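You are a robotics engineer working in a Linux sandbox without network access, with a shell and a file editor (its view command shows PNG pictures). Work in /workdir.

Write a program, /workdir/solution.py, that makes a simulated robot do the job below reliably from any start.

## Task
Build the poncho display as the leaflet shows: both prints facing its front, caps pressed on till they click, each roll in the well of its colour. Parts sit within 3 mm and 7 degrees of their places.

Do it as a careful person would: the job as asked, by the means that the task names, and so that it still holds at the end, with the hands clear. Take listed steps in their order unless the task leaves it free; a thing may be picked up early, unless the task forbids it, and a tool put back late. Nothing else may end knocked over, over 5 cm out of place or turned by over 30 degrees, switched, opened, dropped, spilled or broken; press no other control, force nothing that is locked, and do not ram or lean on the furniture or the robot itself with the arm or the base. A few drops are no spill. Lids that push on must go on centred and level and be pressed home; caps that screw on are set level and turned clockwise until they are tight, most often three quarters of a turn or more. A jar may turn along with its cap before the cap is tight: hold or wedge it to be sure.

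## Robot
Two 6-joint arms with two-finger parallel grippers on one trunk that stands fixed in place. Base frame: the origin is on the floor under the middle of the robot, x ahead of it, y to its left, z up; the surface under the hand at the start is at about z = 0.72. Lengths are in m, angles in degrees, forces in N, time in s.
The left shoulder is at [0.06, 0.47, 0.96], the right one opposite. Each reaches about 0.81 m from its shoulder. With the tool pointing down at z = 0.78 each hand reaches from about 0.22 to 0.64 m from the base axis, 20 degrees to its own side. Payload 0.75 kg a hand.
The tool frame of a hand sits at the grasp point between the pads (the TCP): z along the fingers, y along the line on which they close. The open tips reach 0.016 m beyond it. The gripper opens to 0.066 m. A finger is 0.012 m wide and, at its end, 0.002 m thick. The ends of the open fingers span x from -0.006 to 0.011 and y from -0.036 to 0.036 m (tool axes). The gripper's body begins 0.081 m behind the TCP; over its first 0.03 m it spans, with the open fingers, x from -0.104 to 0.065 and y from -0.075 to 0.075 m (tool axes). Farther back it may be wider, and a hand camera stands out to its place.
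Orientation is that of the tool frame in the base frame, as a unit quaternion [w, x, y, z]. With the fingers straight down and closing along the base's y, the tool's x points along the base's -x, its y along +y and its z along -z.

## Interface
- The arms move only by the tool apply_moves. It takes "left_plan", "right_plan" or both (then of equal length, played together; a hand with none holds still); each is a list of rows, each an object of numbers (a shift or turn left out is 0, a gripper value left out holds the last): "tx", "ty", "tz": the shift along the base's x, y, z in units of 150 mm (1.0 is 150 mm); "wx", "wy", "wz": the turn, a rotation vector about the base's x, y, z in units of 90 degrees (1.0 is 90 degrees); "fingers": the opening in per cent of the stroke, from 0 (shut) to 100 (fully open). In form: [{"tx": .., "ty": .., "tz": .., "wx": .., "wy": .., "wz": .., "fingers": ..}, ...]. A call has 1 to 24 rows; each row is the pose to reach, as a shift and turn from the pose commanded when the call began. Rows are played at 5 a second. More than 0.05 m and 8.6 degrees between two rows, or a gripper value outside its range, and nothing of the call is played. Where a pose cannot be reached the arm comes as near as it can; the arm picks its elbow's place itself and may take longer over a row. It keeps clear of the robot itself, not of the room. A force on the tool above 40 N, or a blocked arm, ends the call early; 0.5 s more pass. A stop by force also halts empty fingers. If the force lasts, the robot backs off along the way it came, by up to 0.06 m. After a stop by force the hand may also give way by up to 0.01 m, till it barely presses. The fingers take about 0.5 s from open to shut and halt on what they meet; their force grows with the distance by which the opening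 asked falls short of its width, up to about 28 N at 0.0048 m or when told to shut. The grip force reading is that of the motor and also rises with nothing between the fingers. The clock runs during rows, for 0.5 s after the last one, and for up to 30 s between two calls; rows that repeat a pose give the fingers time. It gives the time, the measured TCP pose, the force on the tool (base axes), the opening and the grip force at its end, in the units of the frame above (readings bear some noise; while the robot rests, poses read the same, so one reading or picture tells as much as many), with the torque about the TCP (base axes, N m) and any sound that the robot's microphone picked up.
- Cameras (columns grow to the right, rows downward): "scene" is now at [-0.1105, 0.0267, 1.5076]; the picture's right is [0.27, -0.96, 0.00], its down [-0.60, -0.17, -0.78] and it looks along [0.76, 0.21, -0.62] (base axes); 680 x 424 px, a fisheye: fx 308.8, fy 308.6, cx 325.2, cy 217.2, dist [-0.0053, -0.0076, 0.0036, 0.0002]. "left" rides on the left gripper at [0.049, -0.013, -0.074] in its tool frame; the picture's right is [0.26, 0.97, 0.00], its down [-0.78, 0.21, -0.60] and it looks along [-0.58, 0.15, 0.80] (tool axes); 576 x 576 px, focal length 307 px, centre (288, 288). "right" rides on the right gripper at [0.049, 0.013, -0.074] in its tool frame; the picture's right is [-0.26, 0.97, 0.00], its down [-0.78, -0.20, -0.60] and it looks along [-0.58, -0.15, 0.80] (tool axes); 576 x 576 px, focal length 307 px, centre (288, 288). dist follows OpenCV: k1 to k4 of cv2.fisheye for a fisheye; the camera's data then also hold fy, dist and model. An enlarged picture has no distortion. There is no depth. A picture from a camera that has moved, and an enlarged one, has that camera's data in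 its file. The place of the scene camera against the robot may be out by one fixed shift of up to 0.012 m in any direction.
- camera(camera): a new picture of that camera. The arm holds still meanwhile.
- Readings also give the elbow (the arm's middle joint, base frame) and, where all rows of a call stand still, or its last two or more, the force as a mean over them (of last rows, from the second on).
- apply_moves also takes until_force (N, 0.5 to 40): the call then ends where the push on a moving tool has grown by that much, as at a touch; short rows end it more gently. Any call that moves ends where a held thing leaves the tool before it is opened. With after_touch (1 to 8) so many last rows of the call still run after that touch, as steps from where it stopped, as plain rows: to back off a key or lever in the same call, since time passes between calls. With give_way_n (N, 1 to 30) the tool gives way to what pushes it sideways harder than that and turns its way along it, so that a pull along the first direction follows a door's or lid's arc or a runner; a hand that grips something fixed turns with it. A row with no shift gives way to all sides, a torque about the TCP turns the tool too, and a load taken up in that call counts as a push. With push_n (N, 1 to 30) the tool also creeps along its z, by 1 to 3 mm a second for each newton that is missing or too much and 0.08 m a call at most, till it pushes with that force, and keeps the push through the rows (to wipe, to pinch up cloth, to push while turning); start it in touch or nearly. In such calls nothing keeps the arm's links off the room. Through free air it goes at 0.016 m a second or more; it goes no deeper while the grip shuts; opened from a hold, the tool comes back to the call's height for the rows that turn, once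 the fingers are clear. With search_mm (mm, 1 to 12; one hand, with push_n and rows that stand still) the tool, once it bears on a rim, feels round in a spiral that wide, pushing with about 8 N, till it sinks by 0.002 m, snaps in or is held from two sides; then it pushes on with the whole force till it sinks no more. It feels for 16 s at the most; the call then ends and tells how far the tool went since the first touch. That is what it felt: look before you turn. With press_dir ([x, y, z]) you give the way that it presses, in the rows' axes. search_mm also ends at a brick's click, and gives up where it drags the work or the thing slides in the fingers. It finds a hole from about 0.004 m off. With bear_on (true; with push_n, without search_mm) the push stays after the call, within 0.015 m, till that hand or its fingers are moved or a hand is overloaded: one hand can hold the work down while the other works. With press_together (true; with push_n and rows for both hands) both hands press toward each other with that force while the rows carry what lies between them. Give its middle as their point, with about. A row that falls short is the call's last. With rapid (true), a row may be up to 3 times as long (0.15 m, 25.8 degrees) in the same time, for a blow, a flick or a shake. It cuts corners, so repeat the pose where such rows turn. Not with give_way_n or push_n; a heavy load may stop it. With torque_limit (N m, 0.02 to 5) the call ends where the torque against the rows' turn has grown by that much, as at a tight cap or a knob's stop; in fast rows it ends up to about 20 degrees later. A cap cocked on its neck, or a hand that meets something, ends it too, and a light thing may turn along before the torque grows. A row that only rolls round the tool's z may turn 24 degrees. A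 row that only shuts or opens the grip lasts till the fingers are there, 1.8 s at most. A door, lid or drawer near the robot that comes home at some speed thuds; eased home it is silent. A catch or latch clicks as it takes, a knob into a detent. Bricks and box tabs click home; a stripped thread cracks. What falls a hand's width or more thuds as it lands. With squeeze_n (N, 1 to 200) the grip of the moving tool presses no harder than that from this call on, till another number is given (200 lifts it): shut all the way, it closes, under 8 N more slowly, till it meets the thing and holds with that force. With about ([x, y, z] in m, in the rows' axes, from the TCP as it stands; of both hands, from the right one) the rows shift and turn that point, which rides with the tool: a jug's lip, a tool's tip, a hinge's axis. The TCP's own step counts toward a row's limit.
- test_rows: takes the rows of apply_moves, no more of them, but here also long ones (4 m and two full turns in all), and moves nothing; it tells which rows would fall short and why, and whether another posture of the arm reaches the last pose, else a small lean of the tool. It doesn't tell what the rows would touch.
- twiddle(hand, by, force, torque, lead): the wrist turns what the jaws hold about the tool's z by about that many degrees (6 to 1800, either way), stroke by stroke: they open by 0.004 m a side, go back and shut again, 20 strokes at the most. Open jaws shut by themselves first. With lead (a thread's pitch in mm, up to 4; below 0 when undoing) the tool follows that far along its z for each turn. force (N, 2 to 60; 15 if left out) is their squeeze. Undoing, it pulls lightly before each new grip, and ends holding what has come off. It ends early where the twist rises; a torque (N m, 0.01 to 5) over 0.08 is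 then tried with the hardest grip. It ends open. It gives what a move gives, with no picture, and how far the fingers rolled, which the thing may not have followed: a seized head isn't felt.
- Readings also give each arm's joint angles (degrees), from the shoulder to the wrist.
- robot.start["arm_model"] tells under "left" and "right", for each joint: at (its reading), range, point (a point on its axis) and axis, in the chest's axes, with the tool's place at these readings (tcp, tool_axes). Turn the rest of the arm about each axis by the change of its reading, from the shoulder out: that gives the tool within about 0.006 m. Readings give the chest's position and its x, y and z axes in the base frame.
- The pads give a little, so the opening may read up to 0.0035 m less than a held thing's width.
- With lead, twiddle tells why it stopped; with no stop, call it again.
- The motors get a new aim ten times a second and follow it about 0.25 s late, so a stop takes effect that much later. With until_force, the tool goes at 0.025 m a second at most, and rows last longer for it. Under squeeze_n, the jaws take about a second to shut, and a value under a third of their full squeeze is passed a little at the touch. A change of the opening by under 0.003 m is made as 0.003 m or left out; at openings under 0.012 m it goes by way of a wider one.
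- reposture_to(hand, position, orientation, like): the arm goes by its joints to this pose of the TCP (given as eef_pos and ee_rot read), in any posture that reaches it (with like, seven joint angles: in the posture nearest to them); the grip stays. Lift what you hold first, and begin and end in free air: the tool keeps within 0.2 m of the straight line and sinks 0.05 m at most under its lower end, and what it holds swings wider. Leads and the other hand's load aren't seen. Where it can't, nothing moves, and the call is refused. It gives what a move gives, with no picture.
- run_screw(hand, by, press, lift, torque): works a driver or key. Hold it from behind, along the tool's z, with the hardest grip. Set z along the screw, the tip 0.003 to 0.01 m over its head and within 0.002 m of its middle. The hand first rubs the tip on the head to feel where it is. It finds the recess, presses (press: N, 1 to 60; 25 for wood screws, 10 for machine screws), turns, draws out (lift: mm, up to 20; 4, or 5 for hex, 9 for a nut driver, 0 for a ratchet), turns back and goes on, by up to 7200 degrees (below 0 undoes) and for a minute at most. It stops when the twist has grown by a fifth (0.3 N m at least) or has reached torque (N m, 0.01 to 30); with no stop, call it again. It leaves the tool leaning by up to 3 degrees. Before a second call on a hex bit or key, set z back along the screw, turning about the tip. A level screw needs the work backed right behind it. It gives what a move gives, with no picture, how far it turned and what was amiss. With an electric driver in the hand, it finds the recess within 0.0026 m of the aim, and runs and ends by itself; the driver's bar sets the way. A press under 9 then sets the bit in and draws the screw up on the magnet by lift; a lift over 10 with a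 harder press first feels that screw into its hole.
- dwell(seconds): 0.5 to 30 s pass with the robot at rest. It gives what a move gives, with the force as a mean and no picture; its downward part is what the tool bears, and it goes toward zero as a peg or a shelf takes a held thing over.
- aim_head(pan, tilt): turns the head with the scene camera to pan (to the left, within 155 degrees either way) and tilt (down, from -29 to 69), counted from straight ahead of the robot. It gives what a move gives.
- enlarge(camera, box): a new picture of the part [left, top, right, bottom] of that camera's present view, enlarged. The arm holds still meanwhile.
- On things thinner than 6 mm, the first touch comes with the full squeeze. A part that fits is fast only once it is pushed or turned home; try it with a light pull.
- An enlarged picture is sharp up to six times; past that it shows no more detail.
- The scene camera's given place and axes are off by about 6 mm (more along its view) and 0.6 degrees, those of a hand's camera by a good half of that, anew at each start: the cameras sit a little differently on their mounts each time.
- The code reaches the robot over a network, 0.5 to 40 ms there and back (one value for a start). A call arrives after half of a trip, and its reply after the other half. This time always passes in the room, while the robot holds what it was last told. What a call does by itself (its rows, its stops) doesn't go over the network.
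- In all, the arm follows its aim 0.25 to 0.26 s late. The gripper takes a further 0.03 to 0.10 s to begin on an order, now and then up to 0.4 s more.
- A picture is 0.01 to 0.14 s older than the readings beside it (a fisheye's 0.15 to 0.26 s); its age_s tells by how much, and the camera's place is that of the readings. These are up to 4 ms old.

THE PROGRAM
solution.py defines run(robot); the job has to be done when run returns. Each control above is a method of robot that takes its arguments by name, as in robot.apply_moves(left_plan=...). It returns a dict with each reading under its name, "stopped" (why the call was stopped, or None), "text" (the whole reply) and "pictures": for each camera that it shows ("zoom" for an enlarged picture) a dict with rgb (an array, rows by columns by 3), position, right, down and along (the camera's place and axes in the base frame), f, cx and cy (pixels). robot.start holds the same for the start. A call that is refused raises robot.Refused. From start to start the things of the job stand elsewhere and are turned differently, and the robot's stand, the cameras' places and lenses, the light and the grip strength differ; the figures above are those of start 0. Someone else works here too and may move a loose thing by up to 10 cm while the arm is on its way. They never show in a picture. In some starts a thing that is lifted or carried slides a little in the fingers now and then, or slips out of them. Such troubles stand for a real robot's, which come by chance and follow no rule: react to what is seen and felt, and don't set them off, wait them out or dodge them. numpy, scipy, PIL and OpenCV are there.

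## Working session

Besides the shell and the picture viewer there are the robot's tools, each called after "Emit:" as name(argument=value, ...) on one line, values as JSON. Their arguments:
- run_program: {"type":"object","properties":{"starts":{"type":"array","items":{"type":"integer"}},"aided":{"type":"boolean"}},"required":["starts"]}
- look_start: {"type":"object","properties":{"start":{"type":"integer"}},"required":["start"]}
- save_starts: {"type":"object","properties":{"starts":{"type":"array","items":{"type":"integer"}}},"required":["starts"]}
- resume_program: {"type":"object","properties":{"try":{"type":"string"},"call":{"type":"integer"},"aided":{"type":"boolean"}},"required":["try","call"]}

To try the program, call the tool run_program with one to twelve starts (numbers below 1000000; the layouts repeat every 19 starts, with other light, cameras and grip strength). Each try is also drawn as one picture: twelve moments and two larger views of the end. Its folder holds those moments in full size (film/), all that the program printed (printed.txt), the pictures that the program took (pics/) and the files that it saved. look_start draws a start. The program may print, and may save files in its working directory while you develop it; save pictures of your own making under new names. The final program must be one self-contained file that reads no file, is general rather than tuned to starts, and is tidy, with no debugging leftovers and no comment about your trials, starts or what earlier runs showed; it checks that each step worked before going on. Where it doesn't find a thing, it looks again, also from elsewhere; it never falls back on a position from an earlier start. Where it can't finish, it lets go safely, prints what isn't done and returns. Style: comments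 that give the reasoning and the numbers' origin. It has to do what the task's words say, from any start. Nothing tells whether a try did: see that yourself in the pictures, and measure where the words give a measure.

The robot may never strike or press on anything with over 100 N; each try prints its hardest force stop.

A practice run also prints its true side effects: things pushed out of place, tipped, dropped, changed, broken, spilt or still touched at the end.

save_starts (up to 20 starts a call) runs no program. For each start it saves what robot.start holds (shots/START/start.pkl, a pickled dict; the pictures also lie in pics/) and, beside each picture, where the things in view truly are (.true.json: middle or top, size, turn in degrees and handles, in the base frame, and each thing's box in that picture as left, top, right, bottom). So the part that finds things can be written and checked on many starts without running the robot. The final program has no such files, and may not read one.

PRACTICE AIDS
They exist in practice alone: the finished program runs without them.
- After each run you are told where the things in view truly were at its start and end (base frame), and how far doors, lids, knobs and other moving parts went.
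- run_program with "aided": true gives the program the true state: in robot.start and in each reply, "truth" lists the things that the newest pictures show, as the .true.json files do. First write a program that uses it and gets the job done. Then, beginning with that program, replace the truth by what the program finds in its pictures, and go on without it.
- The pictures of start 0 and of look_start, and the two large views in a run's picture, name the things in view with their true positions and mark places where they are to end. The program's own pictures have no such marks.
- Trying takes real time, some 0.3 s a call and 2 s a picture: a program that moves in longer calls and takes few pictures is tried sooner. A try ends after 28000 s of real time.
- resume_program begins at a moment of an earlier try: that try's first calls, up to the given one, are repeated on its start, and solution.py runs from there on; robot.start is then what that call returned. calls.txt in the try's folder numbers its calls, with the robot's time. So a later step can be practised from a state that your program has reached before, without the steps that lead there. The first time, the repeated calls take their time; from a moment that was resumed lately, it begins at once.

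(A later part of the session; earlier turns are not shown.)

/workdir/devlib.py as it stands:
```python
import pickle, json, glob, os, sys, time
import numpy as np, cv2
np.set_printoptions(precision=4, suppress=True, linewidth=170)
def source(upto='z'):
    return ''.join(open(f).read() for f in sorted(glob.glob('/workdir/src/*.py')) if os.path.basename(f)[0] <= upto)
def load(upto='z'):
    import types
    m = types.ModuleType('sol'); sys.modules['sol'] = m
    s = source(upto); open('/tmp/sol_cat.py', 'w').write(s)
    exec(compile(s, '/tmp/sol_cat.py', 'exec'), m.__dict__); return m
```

```bash
cd /workdir; ls; cat build.sh; wc -l src/*; diff -r src src_022 | head -200
```

```text
__pycache__
a1.py
a10.py
a11.py
a12.py
a13.py
a14.py
a15.py
a2.py
a5.py
a6.py
a7.py
a8.py
a9.py
build.sh
cal.pkl
ck.py
col.py
col2.py
col3.py
col4.py
col5.py
dev.py
devlib.py
drop.py
dry.py
e1.py
e2.py
e3.py
e4.py
e5.py
explib.py
fake.py
held.py
held2.py
held3.py
held4.py
held5.py
held6.py
held_data.py
kin.py
lg.sh
mont.py
pics
plot.py
rect.py
rep.py
runs
shots
solution.py
src
src_013
src_014
src_015
src_016
src_019
src_020
src_021
src_022
start0
t1.py
t10.py
t11.py
t2.py
t3.py
t4.py
t5.py
t6.py
t7.py
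t8.py
t9.py
use.sh
vis0.py
x1.py
x2.py
x3.py
#!/bin/sh
# build.sh            -> final program;   build.sh X.py -> with dev hooks and experiment X.py
cd /workdir
if [ -z "$1" ]; then cat src/*.py > solution.py; else cat src/*.py dev.py "$1" > solution.py; fi
python3 -m py_compile solution.py && wc -l solution.py
   258 src/a_geometry.py
   152 src/b_shapes.py
   268 src/c_vision.py
   152 src/d_belief.py
   175 src/e_arm.py
   312 src/f_scene.py
   462 src/g_plan.py
   407 src/h_handling.py
   231 src/i_fitting.py
   223 src/j_job.py
  2640 total
diff -r src/c_vision.py src_022/c_vision.py
134,135c134
<         lips = (np.abs(edges[:, 1]) < 0.01) & (np.abs(edges[:, 5]) > 0.5)
<         edges = edges[(inside < 0.02) & ~lips | (inside > 4)]
---
>         edges = edges[(inside < 0.02) | (inside > 4)]
diff -r src/f_scene.py src_022/f_scene.py
151c151
<         if not (tells(found, part) or found.count >= 12 and part.parent is view.eye.parent is not None):
---
>         if not (tells(found, part) or found.count >= 15 and part.parent is view.eye.parent is not None):
172,174c172,173
<             # A later guess has to be clearly better than the first; among many, one scores 10 by chance.
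<             handicap = 0 if not tried else 6 if hasty or sum(evidence) > 12 else np.inf
<             tried.append((sum(evidence) - handicap, sum(evidence), self.belief.saved()))
---
>             # A later guess has to be clearly better than the first.
>             tried.append((sum(evidence) - 6 * bool(tried), sum(evidence), self.belief.saved()))
diff -r src/h_handling.py src_022/h_handling.py
246,248c246,247
<             # The lower it is held, the less harm a fall would do.
<             costs = 0.1 * np.abs(joints - arm.joints.true()).max(1) + tool_at(arm.hand, joints)[:, 2, 3]
<             self.travel(arm, joints[np.argmax(np.divide(shown, max(shown) + 1) - costs)])
---
>             way = np.abs(joints - arm.joints.true()).max(1)
>             self.travel(arm, joints[np.argmax(np.divide(shown, max(shown) + 1) - 0.1 * way)])
337,339c336
<                     # A roll's label tells from any side how far it has slid.
<                     if part.shape is not ROLL:
<                         self.present(part)
---
>                     self.present(part)
395c392
<         for _ in range(int(way / 0.01) + 14):
---
>         for _ in range(int(way / 0.01) + 8):
diff -r src/i_fitting.py src_022/i_fitting.py
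118c118
<             if believed[:, 2].min() > tuck.hover + 0.0055 or self.measure(part, targets) > 0.012:
---
>             if believed[:, 2].min() > tuck.hover + 0.004 or self.measure(part, targets) > 0.012:
diff -r src/j_job.py src_022/j_job.py
166,167d165
<         # With the strip gone from the board, the plinth may come nearer still.
<         self.slides = 0
```

```bash
cd /workdir; ./build.sh; cat dry.py | head -60; (time python3 dry.py 0 1 2 3 4 5 6 7 8 9 > /tmp/dryA.txt 2>&1) & (python3 dry.py 10 11 12 13 14 15 16 17 18 > /tmp/dryB.txt 2>&1); wait; tail -n 60 /tmp/dryA.txt /tmp/dryB.txt
```

```text
2640 solution.py
"""Dry run: perfect arms and eyes, no contact. usage: dry.py start[:drop=name,x,y,yaw,kind] ..."""
from devlib import *
S=load('z'); globals().update({k:v for k,v in S.__dict__.items() if not k.startswith('__')})
class Fake:
    class Refused(Exception): pass
    def __init__(s,i): s.start=pickle.load(open(f'/workdir/shots/{i}/start.pkl','rb'))
S.lead=lambda *a: np.zeros(6)
T=[0]; JOB=[None]; OUT=[]
def play(s,commands,opening=None):
    T[0]+=len(commands)*.2+.5
    s.joints.reading=joints_for(s.hand,np.array(commands[-1]))[0]; s.command=commands[-1]
    if opening is not None:
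        s.width=min(opening,STROKE)
        for p in s_parts():
            if p.shape in GRIPS and min(depths(sol.planes[None],s.tool.world()[None,:3,3]+.008*s.tool.world()[None,:3,2])[0] for sol in p.solids())<.003 and opening==0: s.width=p.shape.width-.001
def s_parts(): return JOB[0].scene.parts
Arm.play=play
def reset(s,j): s.joints.reading=j.copy(); s.command=tool_at(s.hand,j)
Arm.reset=reset
_run=Arm.run
def run_(s,rows,opening=None,forces=None):
    if forces is not None and forces[-1][2]<-8: s.heard+='heard: snap'
    return _run(s,rows,opening,forces)
Arm.run=run_
class V:
    def __init__(s,eye): s.eye=eye
def view(s,points,arm=None): T[0]+=.3; assert points.shape[1]==3; return V(arm.eye if arm else s.eye)
Scene.view=view; Scene.overview=view; Scene.in_sight=lambda *a:100
Scene.fit=lambda s,v,p,d=None: Match(inverse(v.eye.world())@p.world(),100,.9,np.eye(6)*1e6,np.zeros(6))
Scene.slides=lambda *a: []
Scene.well_colours=lambda s:s.rolls
def survey(j):
    sc=j.scene; tr=json.load(open(f'/workdir/shots/{j.no}/pics/000_scene.true.json'))['things']
    def T(t,z=0): return shift(*t['centre'][:2],BOARD_TOP+z)@turn_z(t['yaw'])
    def get(n): return [t for t in tr if n in t['name']]
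    sc.eye=Frame(sc.belief,shift(-.1,0,1.5),spread(8,.6))
    sc.board.put(T(get('board')[0]),STANDING); sc.plinth.put(T(get('plinth')[0],.04),STANDING)
    for p,t in zip([sc.sign,sc.strip,*sc.posts,*sc.caps,*sc.rolls],get('sign')+get('strip')+get('post')+get('cap')+[get(c+' poncho')[0] for c in ROLL_COLOURS]):
        p.put(T(t),STANDING); sc.stands+=[s.at(inverse(sc.board.world())@p.world()) for s in p.shape.stand]
    for a in sc.arms: a.reset(PARKED)
Job.survey=survey
def desc(g): return f"x{g[0,3]*1e3:.0f} z{g[2,3]*1e3:.0f} l{np.degrees(np.arccos(np.clip(-g[2,2],-1,1))):.0f}{'r' if g[2,0]>1e-6 else ''}"
_leg=Planner.leg
def leg(s,part,goal,holder=None):
    r=_leg(s,part,goal,holder)
    if sys._getframe(1).f_code.co_name!='bring': return r
    OUT.append(f"{part.name[:3]}:{r.arm.hand[0].upper()}{r.cost:.0f}[{desc(r.grip)}]{r.berth.kind[0] if r.berth.kind!='home' else ''}" if r.arm else part.name+':FAIL'); return r
Planner.leg=leg
_sl=Handler.slide_plinth
def sl(s,goal): p=s.scene.plinth.world(); _sl(s,goal); q=s.scene.plinth.world(); OUT.append(f'slide{apart(p,q)[0]*1e3:.0f}->({q[0,3]:.3f},{q[1,3]:.3f})')
Handler.slide_plinth=sl
_back=Handler.back_out
def back(s):
    import traceback; e=sys.exc_info()[1]
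    if not isinstance(e,Trouble): traceback.print_exc()
    _back(s)
Handler.back_out=back
def make(i):
    j=JOB[0]=Job(Fake(i)); j.no=i; T[0]=0; OUT.clear(); return j
if __name__=='__main__':
==> /tmp/dryA.txt <==
The display is built.
0 sim 700s cpu 30s slide21->(0.475,-0.003) pos:R2[x0 z130 l60] pos:R0[x0 z50 l49] sig:R4[x-22 z120 l22r] cap:R6[x-4 z21 l50] cap:R1[x1 z20 l10] str:R8[x0 z33 l0]s str:R1[x-53 z33 l55r] slide30->(0.445,-0.003) yel:L7[x0 z55 l0]r yel:R3[x0 z64 l40r] ora:L7[x0 z55 l31]r ora:R3[x0 z64 l49] red:L5[x0 z55 l31]r red:R1[x0 z55 l67] gre:L4[x-3 z69 l35] blu:L3[x0 z64 l49] pur:L1[x0 z55 l67]
The display is built.
1 sim 626s cpu 23s slide84->(0.440,0.024) pos:R4[x0 z50 l49]r pos:L0[x0 z50 l49] pos:R0[x0 z110 l25] sig:R3[x68 z120 l44r] cap:R9[x2 z19 l0]r cap:L3[x3 z19 l10r] cap:R1[x-0 z21 l20] str:L3[x-27 z33 l0] pur:L1[x0 z55 l49r] blu:L2[x-3 z69 l35] gre:L3[x-2 z61 l22] yel:L3[x-2 z61 l22] ora:L4[x-2 z61 l22] red:L1[x0 z55 l67]
The display is built.
2 sim 681s cpu 32s slide50->(0.428,0.001) pos:R1[x0 z130 l60] pos:R0[x0 z110 l25] sig:R1[x-22 z120 l22] cap:R6[x3 z22 l40] cap:R1[x0 z20 l10] str:R7[x0 z33 l0]s str:R2[x0 z33 l44r] yel:L6[x0 z55 l0]r yel:R2[x0 z64 l40r] ora:L7[x0 z55 l0]r ora:R3[x-3 z67 l52r] red:L5[x0 z55 l31]r red:R1[x0 z55 l40] gre:L2[x0 z64 l40] blu:L3[x0 z64 l49] pur:L0[x0 z55 l67]
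The display is built.
3 sim 742s cpu 35s slide38->(0.473,0.019) pos:R4[x0 z130 l60] pos:R0[x0 z110 l25] sig:R6[x-22 z120 l0]s sig:R0[x-45 z120 l33r] cap:R8[x2 z19 l0]r cap:L3[x1 z22 l30] cap:R1[x1 z20 l10] str:R10[x27 z33 l11]s str:R1[x-53 z33 l55r] slide30->(0.443,0.020) yel:L8[x0 z55 l22r]r yel:R4[x0 z64 l49r] ora:L7[x0 z55 l22]r ora:R3[x1 z67 l52r] red:L5[x0 z55 l22]r red:R1[x0 z55 l31] gre:L3[x0 z64 l40] blu:L3[x0 z64 l49] pur:L1[x0 z55 l67]
The display is built.
4 sim 630s cpu 19s slide69->(0.483,-0.007) pos:R5[x0 z70 l37]r pos:L0[x0 z90 l49] pos:R0[x0 z50 l49] sig:R4[x68 z120 l55r] cap:R10[x-2 z22 l30]r cap:L2[x-0 z21 l20] cap:R2[x-0 z21 l20] str:R4[x0 z33 l22r] pur:L4[x0 z55 l22]r pur:R0[x0 z55 l31] blu:L3[x0 z64 l40] gre:L2[x-3 z69 l35] yel:L3[x0 z64 l31] ora:L3[x-2 z61 l22] red:L1[x0 z64 l67]
The display is built.
5 sim 573s cpu 18s pos:R4[x0 z50 l49]r pos:L0[x0 z50 l49] pos:R0[x0 z90 l25] sig:R2[x45 z120 l44r] cap:R7[x0 z20 l10]r cap:L1[x-0 z20 l10] cap:R1[x0 z20 l10] str:R2[x27 z33 l0] pur:L3[x0 z64 l58r] blu:L2[x-3 z69 l35] gre:L3[x0 z64 l31] yel:L3[x2 z61 l22] ora:L4[x-2 z61 l22] red:L1[x0 z55 l67]
The display is built.
6 sim 682s cpu 29s slide76->(0.430,-0.000) pos:R1[x0 z130 l60] pos:R0[x0 z110 l25] sig:R1[x-22 z120 l22] cap:R5[x-7 z19 l40r] cap:R1[x0 z20 l10] str:R7[x0 z33 l0]s str:R2[x0 z33 l44r] yel:L6[x0 z55 l0]r yel:R2[x0 z64 l40r] ora:L7[x0 z55 l0]r ora:R3[x-3 z67 l52r] red:L5[x0 z55 l31]r red:R1[x0 z55 l40] gre:L2[x0 z64 l40] blu:L3[x0 z64 l49] pur:L0[x0 z55 l67]
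The display is built.
7 sim 617s cpu 21s slide71->(0.430,0.073) pos:R4[x0 z50 l49]r pos:L0[x0 z50 l49] pos:R0[x0 z110 l25] sig:R4[x68 z120 l44r] cap:R6[x2 z19 l0]r cap:L1[x-1 z20 l10] cap:R2[x-0 z21 l20] str:L3[x0 z33 l0] pur:L0[x0 z55 l31] blu:L3[x-2 z61 l22] gre:L3[x-2 z61 l22] yel:L3[x-2 z61 l22] ora:L3[x-4 z67 l52] red:L1[x0 z55 l67]
The display is built.
8 sim 636s cpu 20s slide61->(0.490,-0.000) pos:R4[x0 z90 l49]r pos:L0[x0 z50 l49] pos:R0[x0 z110 l25] sig:R4[x68 z120 l66r] cap:R11[x2 z19 l0]r cap:L6[x-2 z22 l40] cap:R2[x0 z21 l20] str:L4[x0 z33 l22r] pur:L4[x0 z55 l22]r pur:R0[x0 z55 l31] blu:L3[x0 z64 l40] gre:L2[x-3 z69 l35] yel:L3[x0 z64 l31] ora:L3[x-2 z61 l22] red:L0[x0 z55 l67]
The display is built.
9 sim 585s cpu 20s pos:R4[x0 z50 l49]r pos:L0[x0 z50 l49] pos:R0[x0 z90 l25] sig:R3[x45 z120 l44r] cap:R7[x-1 z20 l10]r cap:L2[x-1 z20 l10] cap:R1[x-0 z21 l20] str:L2[x-27 z33 l0] pur:L1[x0 z55 l58r] blu:L2[x-3 z69 l35] gre:L3[x0 z64 l31] yel:L3[x-2 z61 l22] ora:L4[x-2 z61 l22] red:L1[x0 z55 l67]

==> /tmp/dryB.txt <==
The display is built.
10 sim 570s cpu 21s pos:R4[x0 z50 l49]r pos:L0[x0 z50 l49] pos:R0[x0 z110 l25] sig:R3[x45 z120 l44r] cap:R7[x1 z20 l10]r cap:L2[x0 z21 l20] cap:R1[x-1 z20 l10] str:L1[x0 z33 l0] pur:L0[x0 z55 l40] blu:L3[x0 z64 l31] gre:L3[x-2 z61 l22] yel:L3[x-2 z61 l22] ora:L4[x0 z75 l58] red:L1[x0 z55 l58]
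The display is built.
11 sim 710s cpu 34s slide28->(0.475,-0.003) pos:R2[x0 z130 l60] pos:R0[x0 z90 l25] sig:R4[x-22 z120 l22r] cap:R12[x1 z19 l0]r cap:L7[x5 z19 l40r] cap:R1[x1 z20 l10] str:R8[x0 z33 l0]s str:R1[x-53 z33 l55r] slide30->(0.445,-0.003) yel:L7[x0 z55 l0]r yel:R3[x0 z64 l40r] ora:L7[x0 z55 l31]r ora:R3[x-2 z67 l52r] red:L5[x0 z55 l22]r red:R1[x0 z55 l67] gre:L4[x0 z64 l40] blu:L3[x0 z64 l49] pur:L1[x0 z55 l67]
The display is built.
12 sim 616s cpu 23s slide117->(0.431,-0.017) pos:R4[x0 z50 l49]r pos:L0[x0 z90 l25] pos:R0[x0 z50 l49] sig:R2[x45 z120 l44r] cap:R8[x4 z19 l10r]r cap:L1[x1 z20 l10] cap:R1[x1 z20 l10] str:R3[x27 z33 l0] pur:L3[x0 z55 l49r] blu:L2[x-3 z69 l35] gre:L3[x0 z64 l31] yel:L3[x-2 z61 l22] ora:L3[x-2 z61 l22] red:L1[x0 z55 l67]
The display is built.
13 sim 573s cpu 19s pos:R4[x0 z50 l49]r pos:L0[x0 z50 l49] pos:R0[x0 z90 l25] sig:R2[x45 z120 l44r] cap:R9[x2 z19 l0]r cap:L2[x1 z20 l10] cap:R1[x-1 z20 l10] str:R2[x27 z33 l0] pur:L3[x0 z64 l58r] blu:L2[x-3 z69 l35] gre:L2[x-3 z69 l35] yel:L3[x-2 z61 l22] ora:L3[x-2 z61 l22] red:L1[x0 z55 l67]
The display is built.
14 sim 747s cpu 33s slide38->(0.529,0.028) pos:R5[x0 z130 l60]r pos:L0[x0 z90 l49] pos:R1[x0 z110 l25] sig:R9[x-45 z120 l11]s sig:R1[x-68 z120 l44r] cap:R9[x1 z19 l0]r cap:L4[x1 z22 l30] cap:R1[x-1 z20 l10] str:L38[x53 z33 l0]s red:L0[x0 z55 l31]r str:L14[x-27 z33 l0]s str:L6[x80 z33 l44] slide30->(0.499,0.028) ora:L13[x0 z55 l12r]r ora:R8[x-0 z76 l70] red:R2[x0 z55 l58] yel:L16[x1 z90 l52] gre:L12[x-2 z93 l22] blu:L5[x-4 z65 l70r] pur:L1[x0 z55 l67]
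The display is built.
15 sim 621s cpu 20s slide48->(0.430,-0.001) pos:R4[x0 z50 l49]r pos:L0[x0 z50 l49] pos:R0[x0 z50 l49] sig:R2[x45 z120 l44r] cap:R7[x-2 z19 l10r]r cap:L1[x0 z20 l10] cap:R1[x-1 z20 l10] str:R2[x27 z33 l0] pur:L2[x0 z55 l58r] blu:L2[x-3 z69 l35] gre:L3[x-1 z61 l22] yel:L3[x-2 z61 l22] ora:L4[x-1 z61 l22] red:L1[x0 z55 l67]
The display is built.
16 sim 623s cpu 20s slide63->(0.443,-0.002) pos:R4[x0 z50 l49]r pos:L0[x0 z50 l49] pos:R0[x0 z110 l25] sig:R2[x45 z120 l44r] cap:R10[x2 z19 l0]r cap:L4[x0 z21 l20] cap:R1[x1 z20 l10] str:L3[x-27 z33 l0] pur:L2[x0 z55 l58r] blu:L2[x-3 z69 l35] gre:L3[x0 z64 l31] yel:L3[x-2 z61 l22] ora:L4[x-2 z61 l22] red:L1[x0 z55 l67]
The display is built.
17 sim 673s cpu 30s slide57->(0.432,-0.001) pos:R1[x0 z130 l60] pos:R0[x0 z90 l25] sig:R1[x-45 z120 l22r] cap:R7[x2 z19 l40r] cap:R1[x-1 z20 l10] str:R7[x0 z33 l0]s str:R2[x0 z33 l44r] yel:L6[x0 z55 l0]r yel:R2[x0 z64 l40r] ora:L8[x0 z55 l22]r ora:R3[x2 z67 l52r] red:L5[x0 z55 l0]r red:R1[x0 z55 l31] gre:L3[x-3 z69 l35] blu:L3[x0 z64 l49] pur:L0[x0 z55 l67]
The display is built.
18 sim 672s cpu 21s slide50->(0.549,-0.076) slide66->(0.483,-0.075) pos:R5[x0 z70 l37]r pos:L0[x0 z90 l49] pos:R0[x0 z70 l60] sig:R3[x68 z120 l55r] cap:R7[x-8 z17 l50r] cap:R1[x1 z20 l10] str:R1[x0 z33 l0] blu:L4[x0 z55 l31]r blu:R0[x0 z55 l22] pur:L5[x0 z55 l12]r pur:R1[x0 z55 l58] gre:L4[x0 z64 l40] yel:L2[x-3 z69 l35] ora:L4[x-2 z61 l22] red:L1[x0 z64 l67]
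real	4m9.594s
user	4m6.573s
sys	0m0.850s
```

```bash
cd /workdir; cat src/j_job.py
```

```text
# --------------------------------------------------------------------------------- the job

# Seats in the plinth's frame; the grooves face each other. PEG is a cap's seat in a post's frame.
POST_SEATS = [shift(*socket) @ turn_z(180 * k) for k, socket in enumerate(SOCKETS)]
SIGN_SEAT = shift(y=SOCKETS[0][1], z=SOCKETS[0][2] + GROOVE_FLOOR)
STRIP_SEAT, ROLL_SEATS = shift(*SLOT), [shift(*well) for well in WELLS]
PEG = shift(PEG_X, 0, POST_HIGH)


class Job(Fitter):
    """The leaflet's steps. Each starts from how things are, so that it can simply be tried again."""

    def __init__(self, robot):
        super().__init__(robot)
        self.seats = {}             # of the parts that are in place, in the plinth's frame
        self.slides, self.rolls = 0, []

    def nearest(self, parts, place):
        """Of two parts that are alike, the one to use for a place."""
        return min((part for part in parts if part not in self.seats), key=lambda part: (
            not self.holder(part), not part.known, tilt_of(part.world()) > 15,
            np.linalg.norm(part.world()[:3, 3] - place)))

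    def sits(self, part, seat, above=0.003):
        """The task's 3 mm and 7 degrees. Sideways a hole leaves less, but a picture may be 2 mm off.

        Along a plate it may be off by more, as the ends are hidden."""
        error = inverse(self.scene.plinth.world() @ seat) @ part.world()
        middle = np.array([[0, 0, part.shape.high / 2]])
        x, y, z = (carry(error, middle) - middle)[0] * (0.5 if part.shape in PLATES else 1, 1, 1)
        angle = tilt_of(error) if part.shape.outline else apart(AS_IT_IS, error)[1] / DEG
        return part.known and not self.holder(part) and -0.01 < z < above and np.hypot(x, y) < 0.005 and angle < 7

    def accept(self, part, seat):
        plinth = self.scene.plinth
        if not self.sits(part, seat):
            raise Trouble(f'the {part.name} does not sit right')
        # Nothing sinks below its seat; a picture that says so is wrong.
        sunk = max(((plinth.world() @ seat) - part.world())[2, 3], 0)
        if part.parent is None or sunk > MM:
            part.put(shift(z=sunk) @ part.world(), WOBBLED, plinth)
        self.seats[part] = seat

    def posts_in_order(self):
        return sorted(self.scene.posts, key=lambda post: self.seats[post][0, 3])

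    def read_wells(self):
        self.require(self.scene.plinth)
        for arm in self.scene.arms:
            self.park(arm)
        self.rolls = self.scene.well_colours()

    def burden(self, place):
        """How hard the work is with the plinth in some place.

        The strip counts on its own: it has to be taken from beside the sign, and its slot may be far off."""
        scene, cost = self.scene, remoteness(place) + (wrapped(yaw_of(place) - 90, 180) / 10) ** 2
        if scene.strip in self.seats or not scene.strip.known:
            return cost
        with scene.belief.supposing():
            scene.plinth.local = place
            for part, seat in zip([scene.sign, *scene.posts, *scene.caps], [SIGN_SEAT, *POST_SEATS, *POST_SEATS @ PEG]):
                part.put(place @ seat, WOBBLED)
            strip = self.planner.cost_without(self.planner.neighbour(scene.strip), scene.strip,
                                              self.berth_in_plinth(scene.strip, STRIP_SEAT))
        # Up to 9 is what two easy grips cost.
        return cost + 0.3 * np.clip(strip - 9, 0, 80)

    def place_plinth(self):
        """Brings the plinth within easy reach. Each further slide has to bring more than the one before."""
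        while self.slides < 5:
            least, goal = self.burden(self.scene.plinth.world()) - 0.4 * (1 + self.slides), None
            for place in self.planner.plinth_places():
                if remoteness(place) > least:
                    break
                if (burden := self.burden(place)) < least:
                    least, goal = burden, place
            if goal is None:
                break
            self.slides += 1
            self.slide_plinth(goal)

    def berth_in_plinth(self, part, seat):
        rim = self.scene.plinth.world() @ shift(z=-seat[2, 3]) @ seat
        return berth_in_hole(part, rim, -seat[2, 3], part.shape.spins)

    def fit_into_plinth(self, part, seat):
        plinth = self.scene.plinth
        if not self.sits(part, seat):
            chosen = self.bring(part, self.berth_in_plinth(part, seat))
            rim = shift(*seat[:2, 3]) @ turn_z(yaw_of(inverse(plinth.world()) @ chosen) if part.shape.outline
                                               else yaw_of(seat))
            self.tuck_in(part, lambda: plinth.world() @ rim, -seat[2, 3], [plinth])
            self.let_go(part, plinth.world() @ shift(z=seat[2, 3]) @ rim, plinth)
        self.accept(part, seat)

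    def fit_post(self, socket):
        seat = POST_SEATS[socket]
        self.fit_into_plinth(self.nearest(self.scene.posts, (self.scene.plinth.world() @ seat)[:3, 3]), seat)

    def fit_sign(self):
        sign, plinth, posts, depth = self.scene.sign, self.scene.plinth, self.posts_in_order(), POST_HIGH - GROOVE_FLOOR

        def rim():
            tops = np.array([carry(post.world(), np.array([[0, 0, POST_HIGH]]))[0] for post in posts])
            return shift(*tops.mean(0)) @ turn_z(np.degrees(np.arctan2(*(tops[1] - tops[0])[1::-1])))

        if not self.sits(sign, SIGN_SEAT):
            self.bring(sign, berth_in_hole(sign, rim(), depth, AS_IT_IS[None]))
            self.tuck_in(sign, rim, depth, posts)
            self.let_go(sign, plinth.world() @ SIGN_SEAT, plinth)
        self.accept(sign, SIGN_SEAT)

    def fit_cap(self, socket):
        plinth, post = self.scene.plinth, self.posts_in_order()[socket]
        top = post.world() @ PEG
        cap = self.nearest(self.scene.caps, top[:3, 3])

        def on_peg():
            return self.sits(cap, inverse(plinth.world()) @ post.world() @ PEG, above=0.006)

        if not on_peg():
            seat = self.bring(cap, Berth(top @ ALL_ROUND, top[2, 3] + PEG_HIGH + 0.014))
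            self.forget_sounds()
            self.set_on_peg(cap, post, PEG @ inverse(top) @ seat)
        if not on_peg():
            raise Trouble('the cap does not sit on the peg')
        self.press_on(cap)
        if not self.has_clicked():
            cap.lose()
            raise Trouble('the cap does not click')
        self.forget_sounds()
        cap.put(post.world() @ PEG, WOBBLED, post)
        self.seats[cap] = self.seats[post] @ PEG

    def fit_strip(self):
        self.fit_into_plinth(self.scene.strip, STRIP_SEAT)

    def fit_roll(self, well):
        self.fit_into_plinth(self.rolls[well], ROLL_SEATS[well])

    def order_of_wells(self):
        """Each hand fills its wells toward its own side, so that no roll stands in its way."""
        def rank(well):
            roll, seat = self.rolls[well], ROLL_SEATS[well]
            arm = self.planner.leg(roll, self.berth_in_plinth(roll, seat)).last_arm if roll.known else None
            side = SIDE[arm.hand] if arm else 1
            return side, side * (self.scene.plinth.world() @ seat)[1, 3]

        return sorted(range(len(WELLS)), key=rank)

    def stages(self):
        """Lists of tasks; those of one list may be done in any order, but all before the next list."""
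        yield [(self.survey,)]
        yield [(self.read_wells,)]
        yield [(self.calibrate, arm) for arm in self.scene.arms]
        yield [(self.place_plinth,)]
        # Posts and caps lie to the right; their far places are filled first.
        order = 1 if self.scene.plinth.world()[1, 0] < 0 else -1
        yield [(self.fit_post, socket) for socket in range(2)[::order]]
        yield [(self.fit_sign,)]
        yield [(self.fit_cap, socket) for socket in range(2)[::order]]
        yield [(self.fit_strip,)]
        # With the strip gone from the board, the plinth may come nearer still.
        self.slides = 0
        yield [(self.place_plinth,)]
        yield [(self.fit_roll, well) for well in self.order_of_wells()]

    def attempt(self, task, *arguments):
        """Tries a task up to six times, each time after a look at how things are now."""
        for tries in range(6):
            try:
                if self.scene.stands:
                    self.audit()
                if tries in (2, 4):
                    # A new grip may do better; a plate, though, would fall over when let go.
                    self.free_hands(but=[self.scene.sign, self.scene.strip])
                task(*arguments)
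                return True
            except (Trouble, ValueError, self.scene.robot.Refused) as trouble:
                print(f'{task.__name__}: {trouble}')
                self.back_out()
        return False

    def withdraw(self):
        self.free_hands()
        for arm in self.scene.arms:
            self.park(arm)

    def inspect(self):
        """Looks at the finished display, as far as the head sees it."""
        view = self.scene.view(np.vstack([part.corners() for part in (self.scene.plinth, *self.seats)]))
        self.locate([self.scene.plinth], [view])
        for part, seat in list(self.seats.items()):
            if self.sight(part, [view], WOBBLED) < 0 and self.sight(part, doubt=WOBBLED) < 0 or not self.sits(part, seat):
                del self.seats[part]

    def work_through(self, stage):
        """A task that fails gets a second turn after the others, which may have made room for it."""
        for _ in range(2):
            pending = []
            for task in stage:
                if not self.attempt(*task):
                    pending.append(task)
                    if not self.scene.stands or not self.attempt(self.withdraw):
                        return False
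            stage = pending
        return not stage

    def build(self):
        for stage in self.stages():
            if not self.work_through(stage):
                break
        if self.scene.stands and self.attempt(self.withdraw):
            self.attempt(self.inspect)
        undone = [part.name for part in self.scene.parts[1:] if part not in self.seats]
        print('Not in place: ' + ', '.join(undone) if undone else 'The display is built.')


def run(robot):
    Job(robot).build()
```

```bash
cd /workdir; rm -rf src_023; cp -r src src_023; cat x3.py | wc -c; ./build.sh x3.py
```

```text
0
2752 solution.py
```

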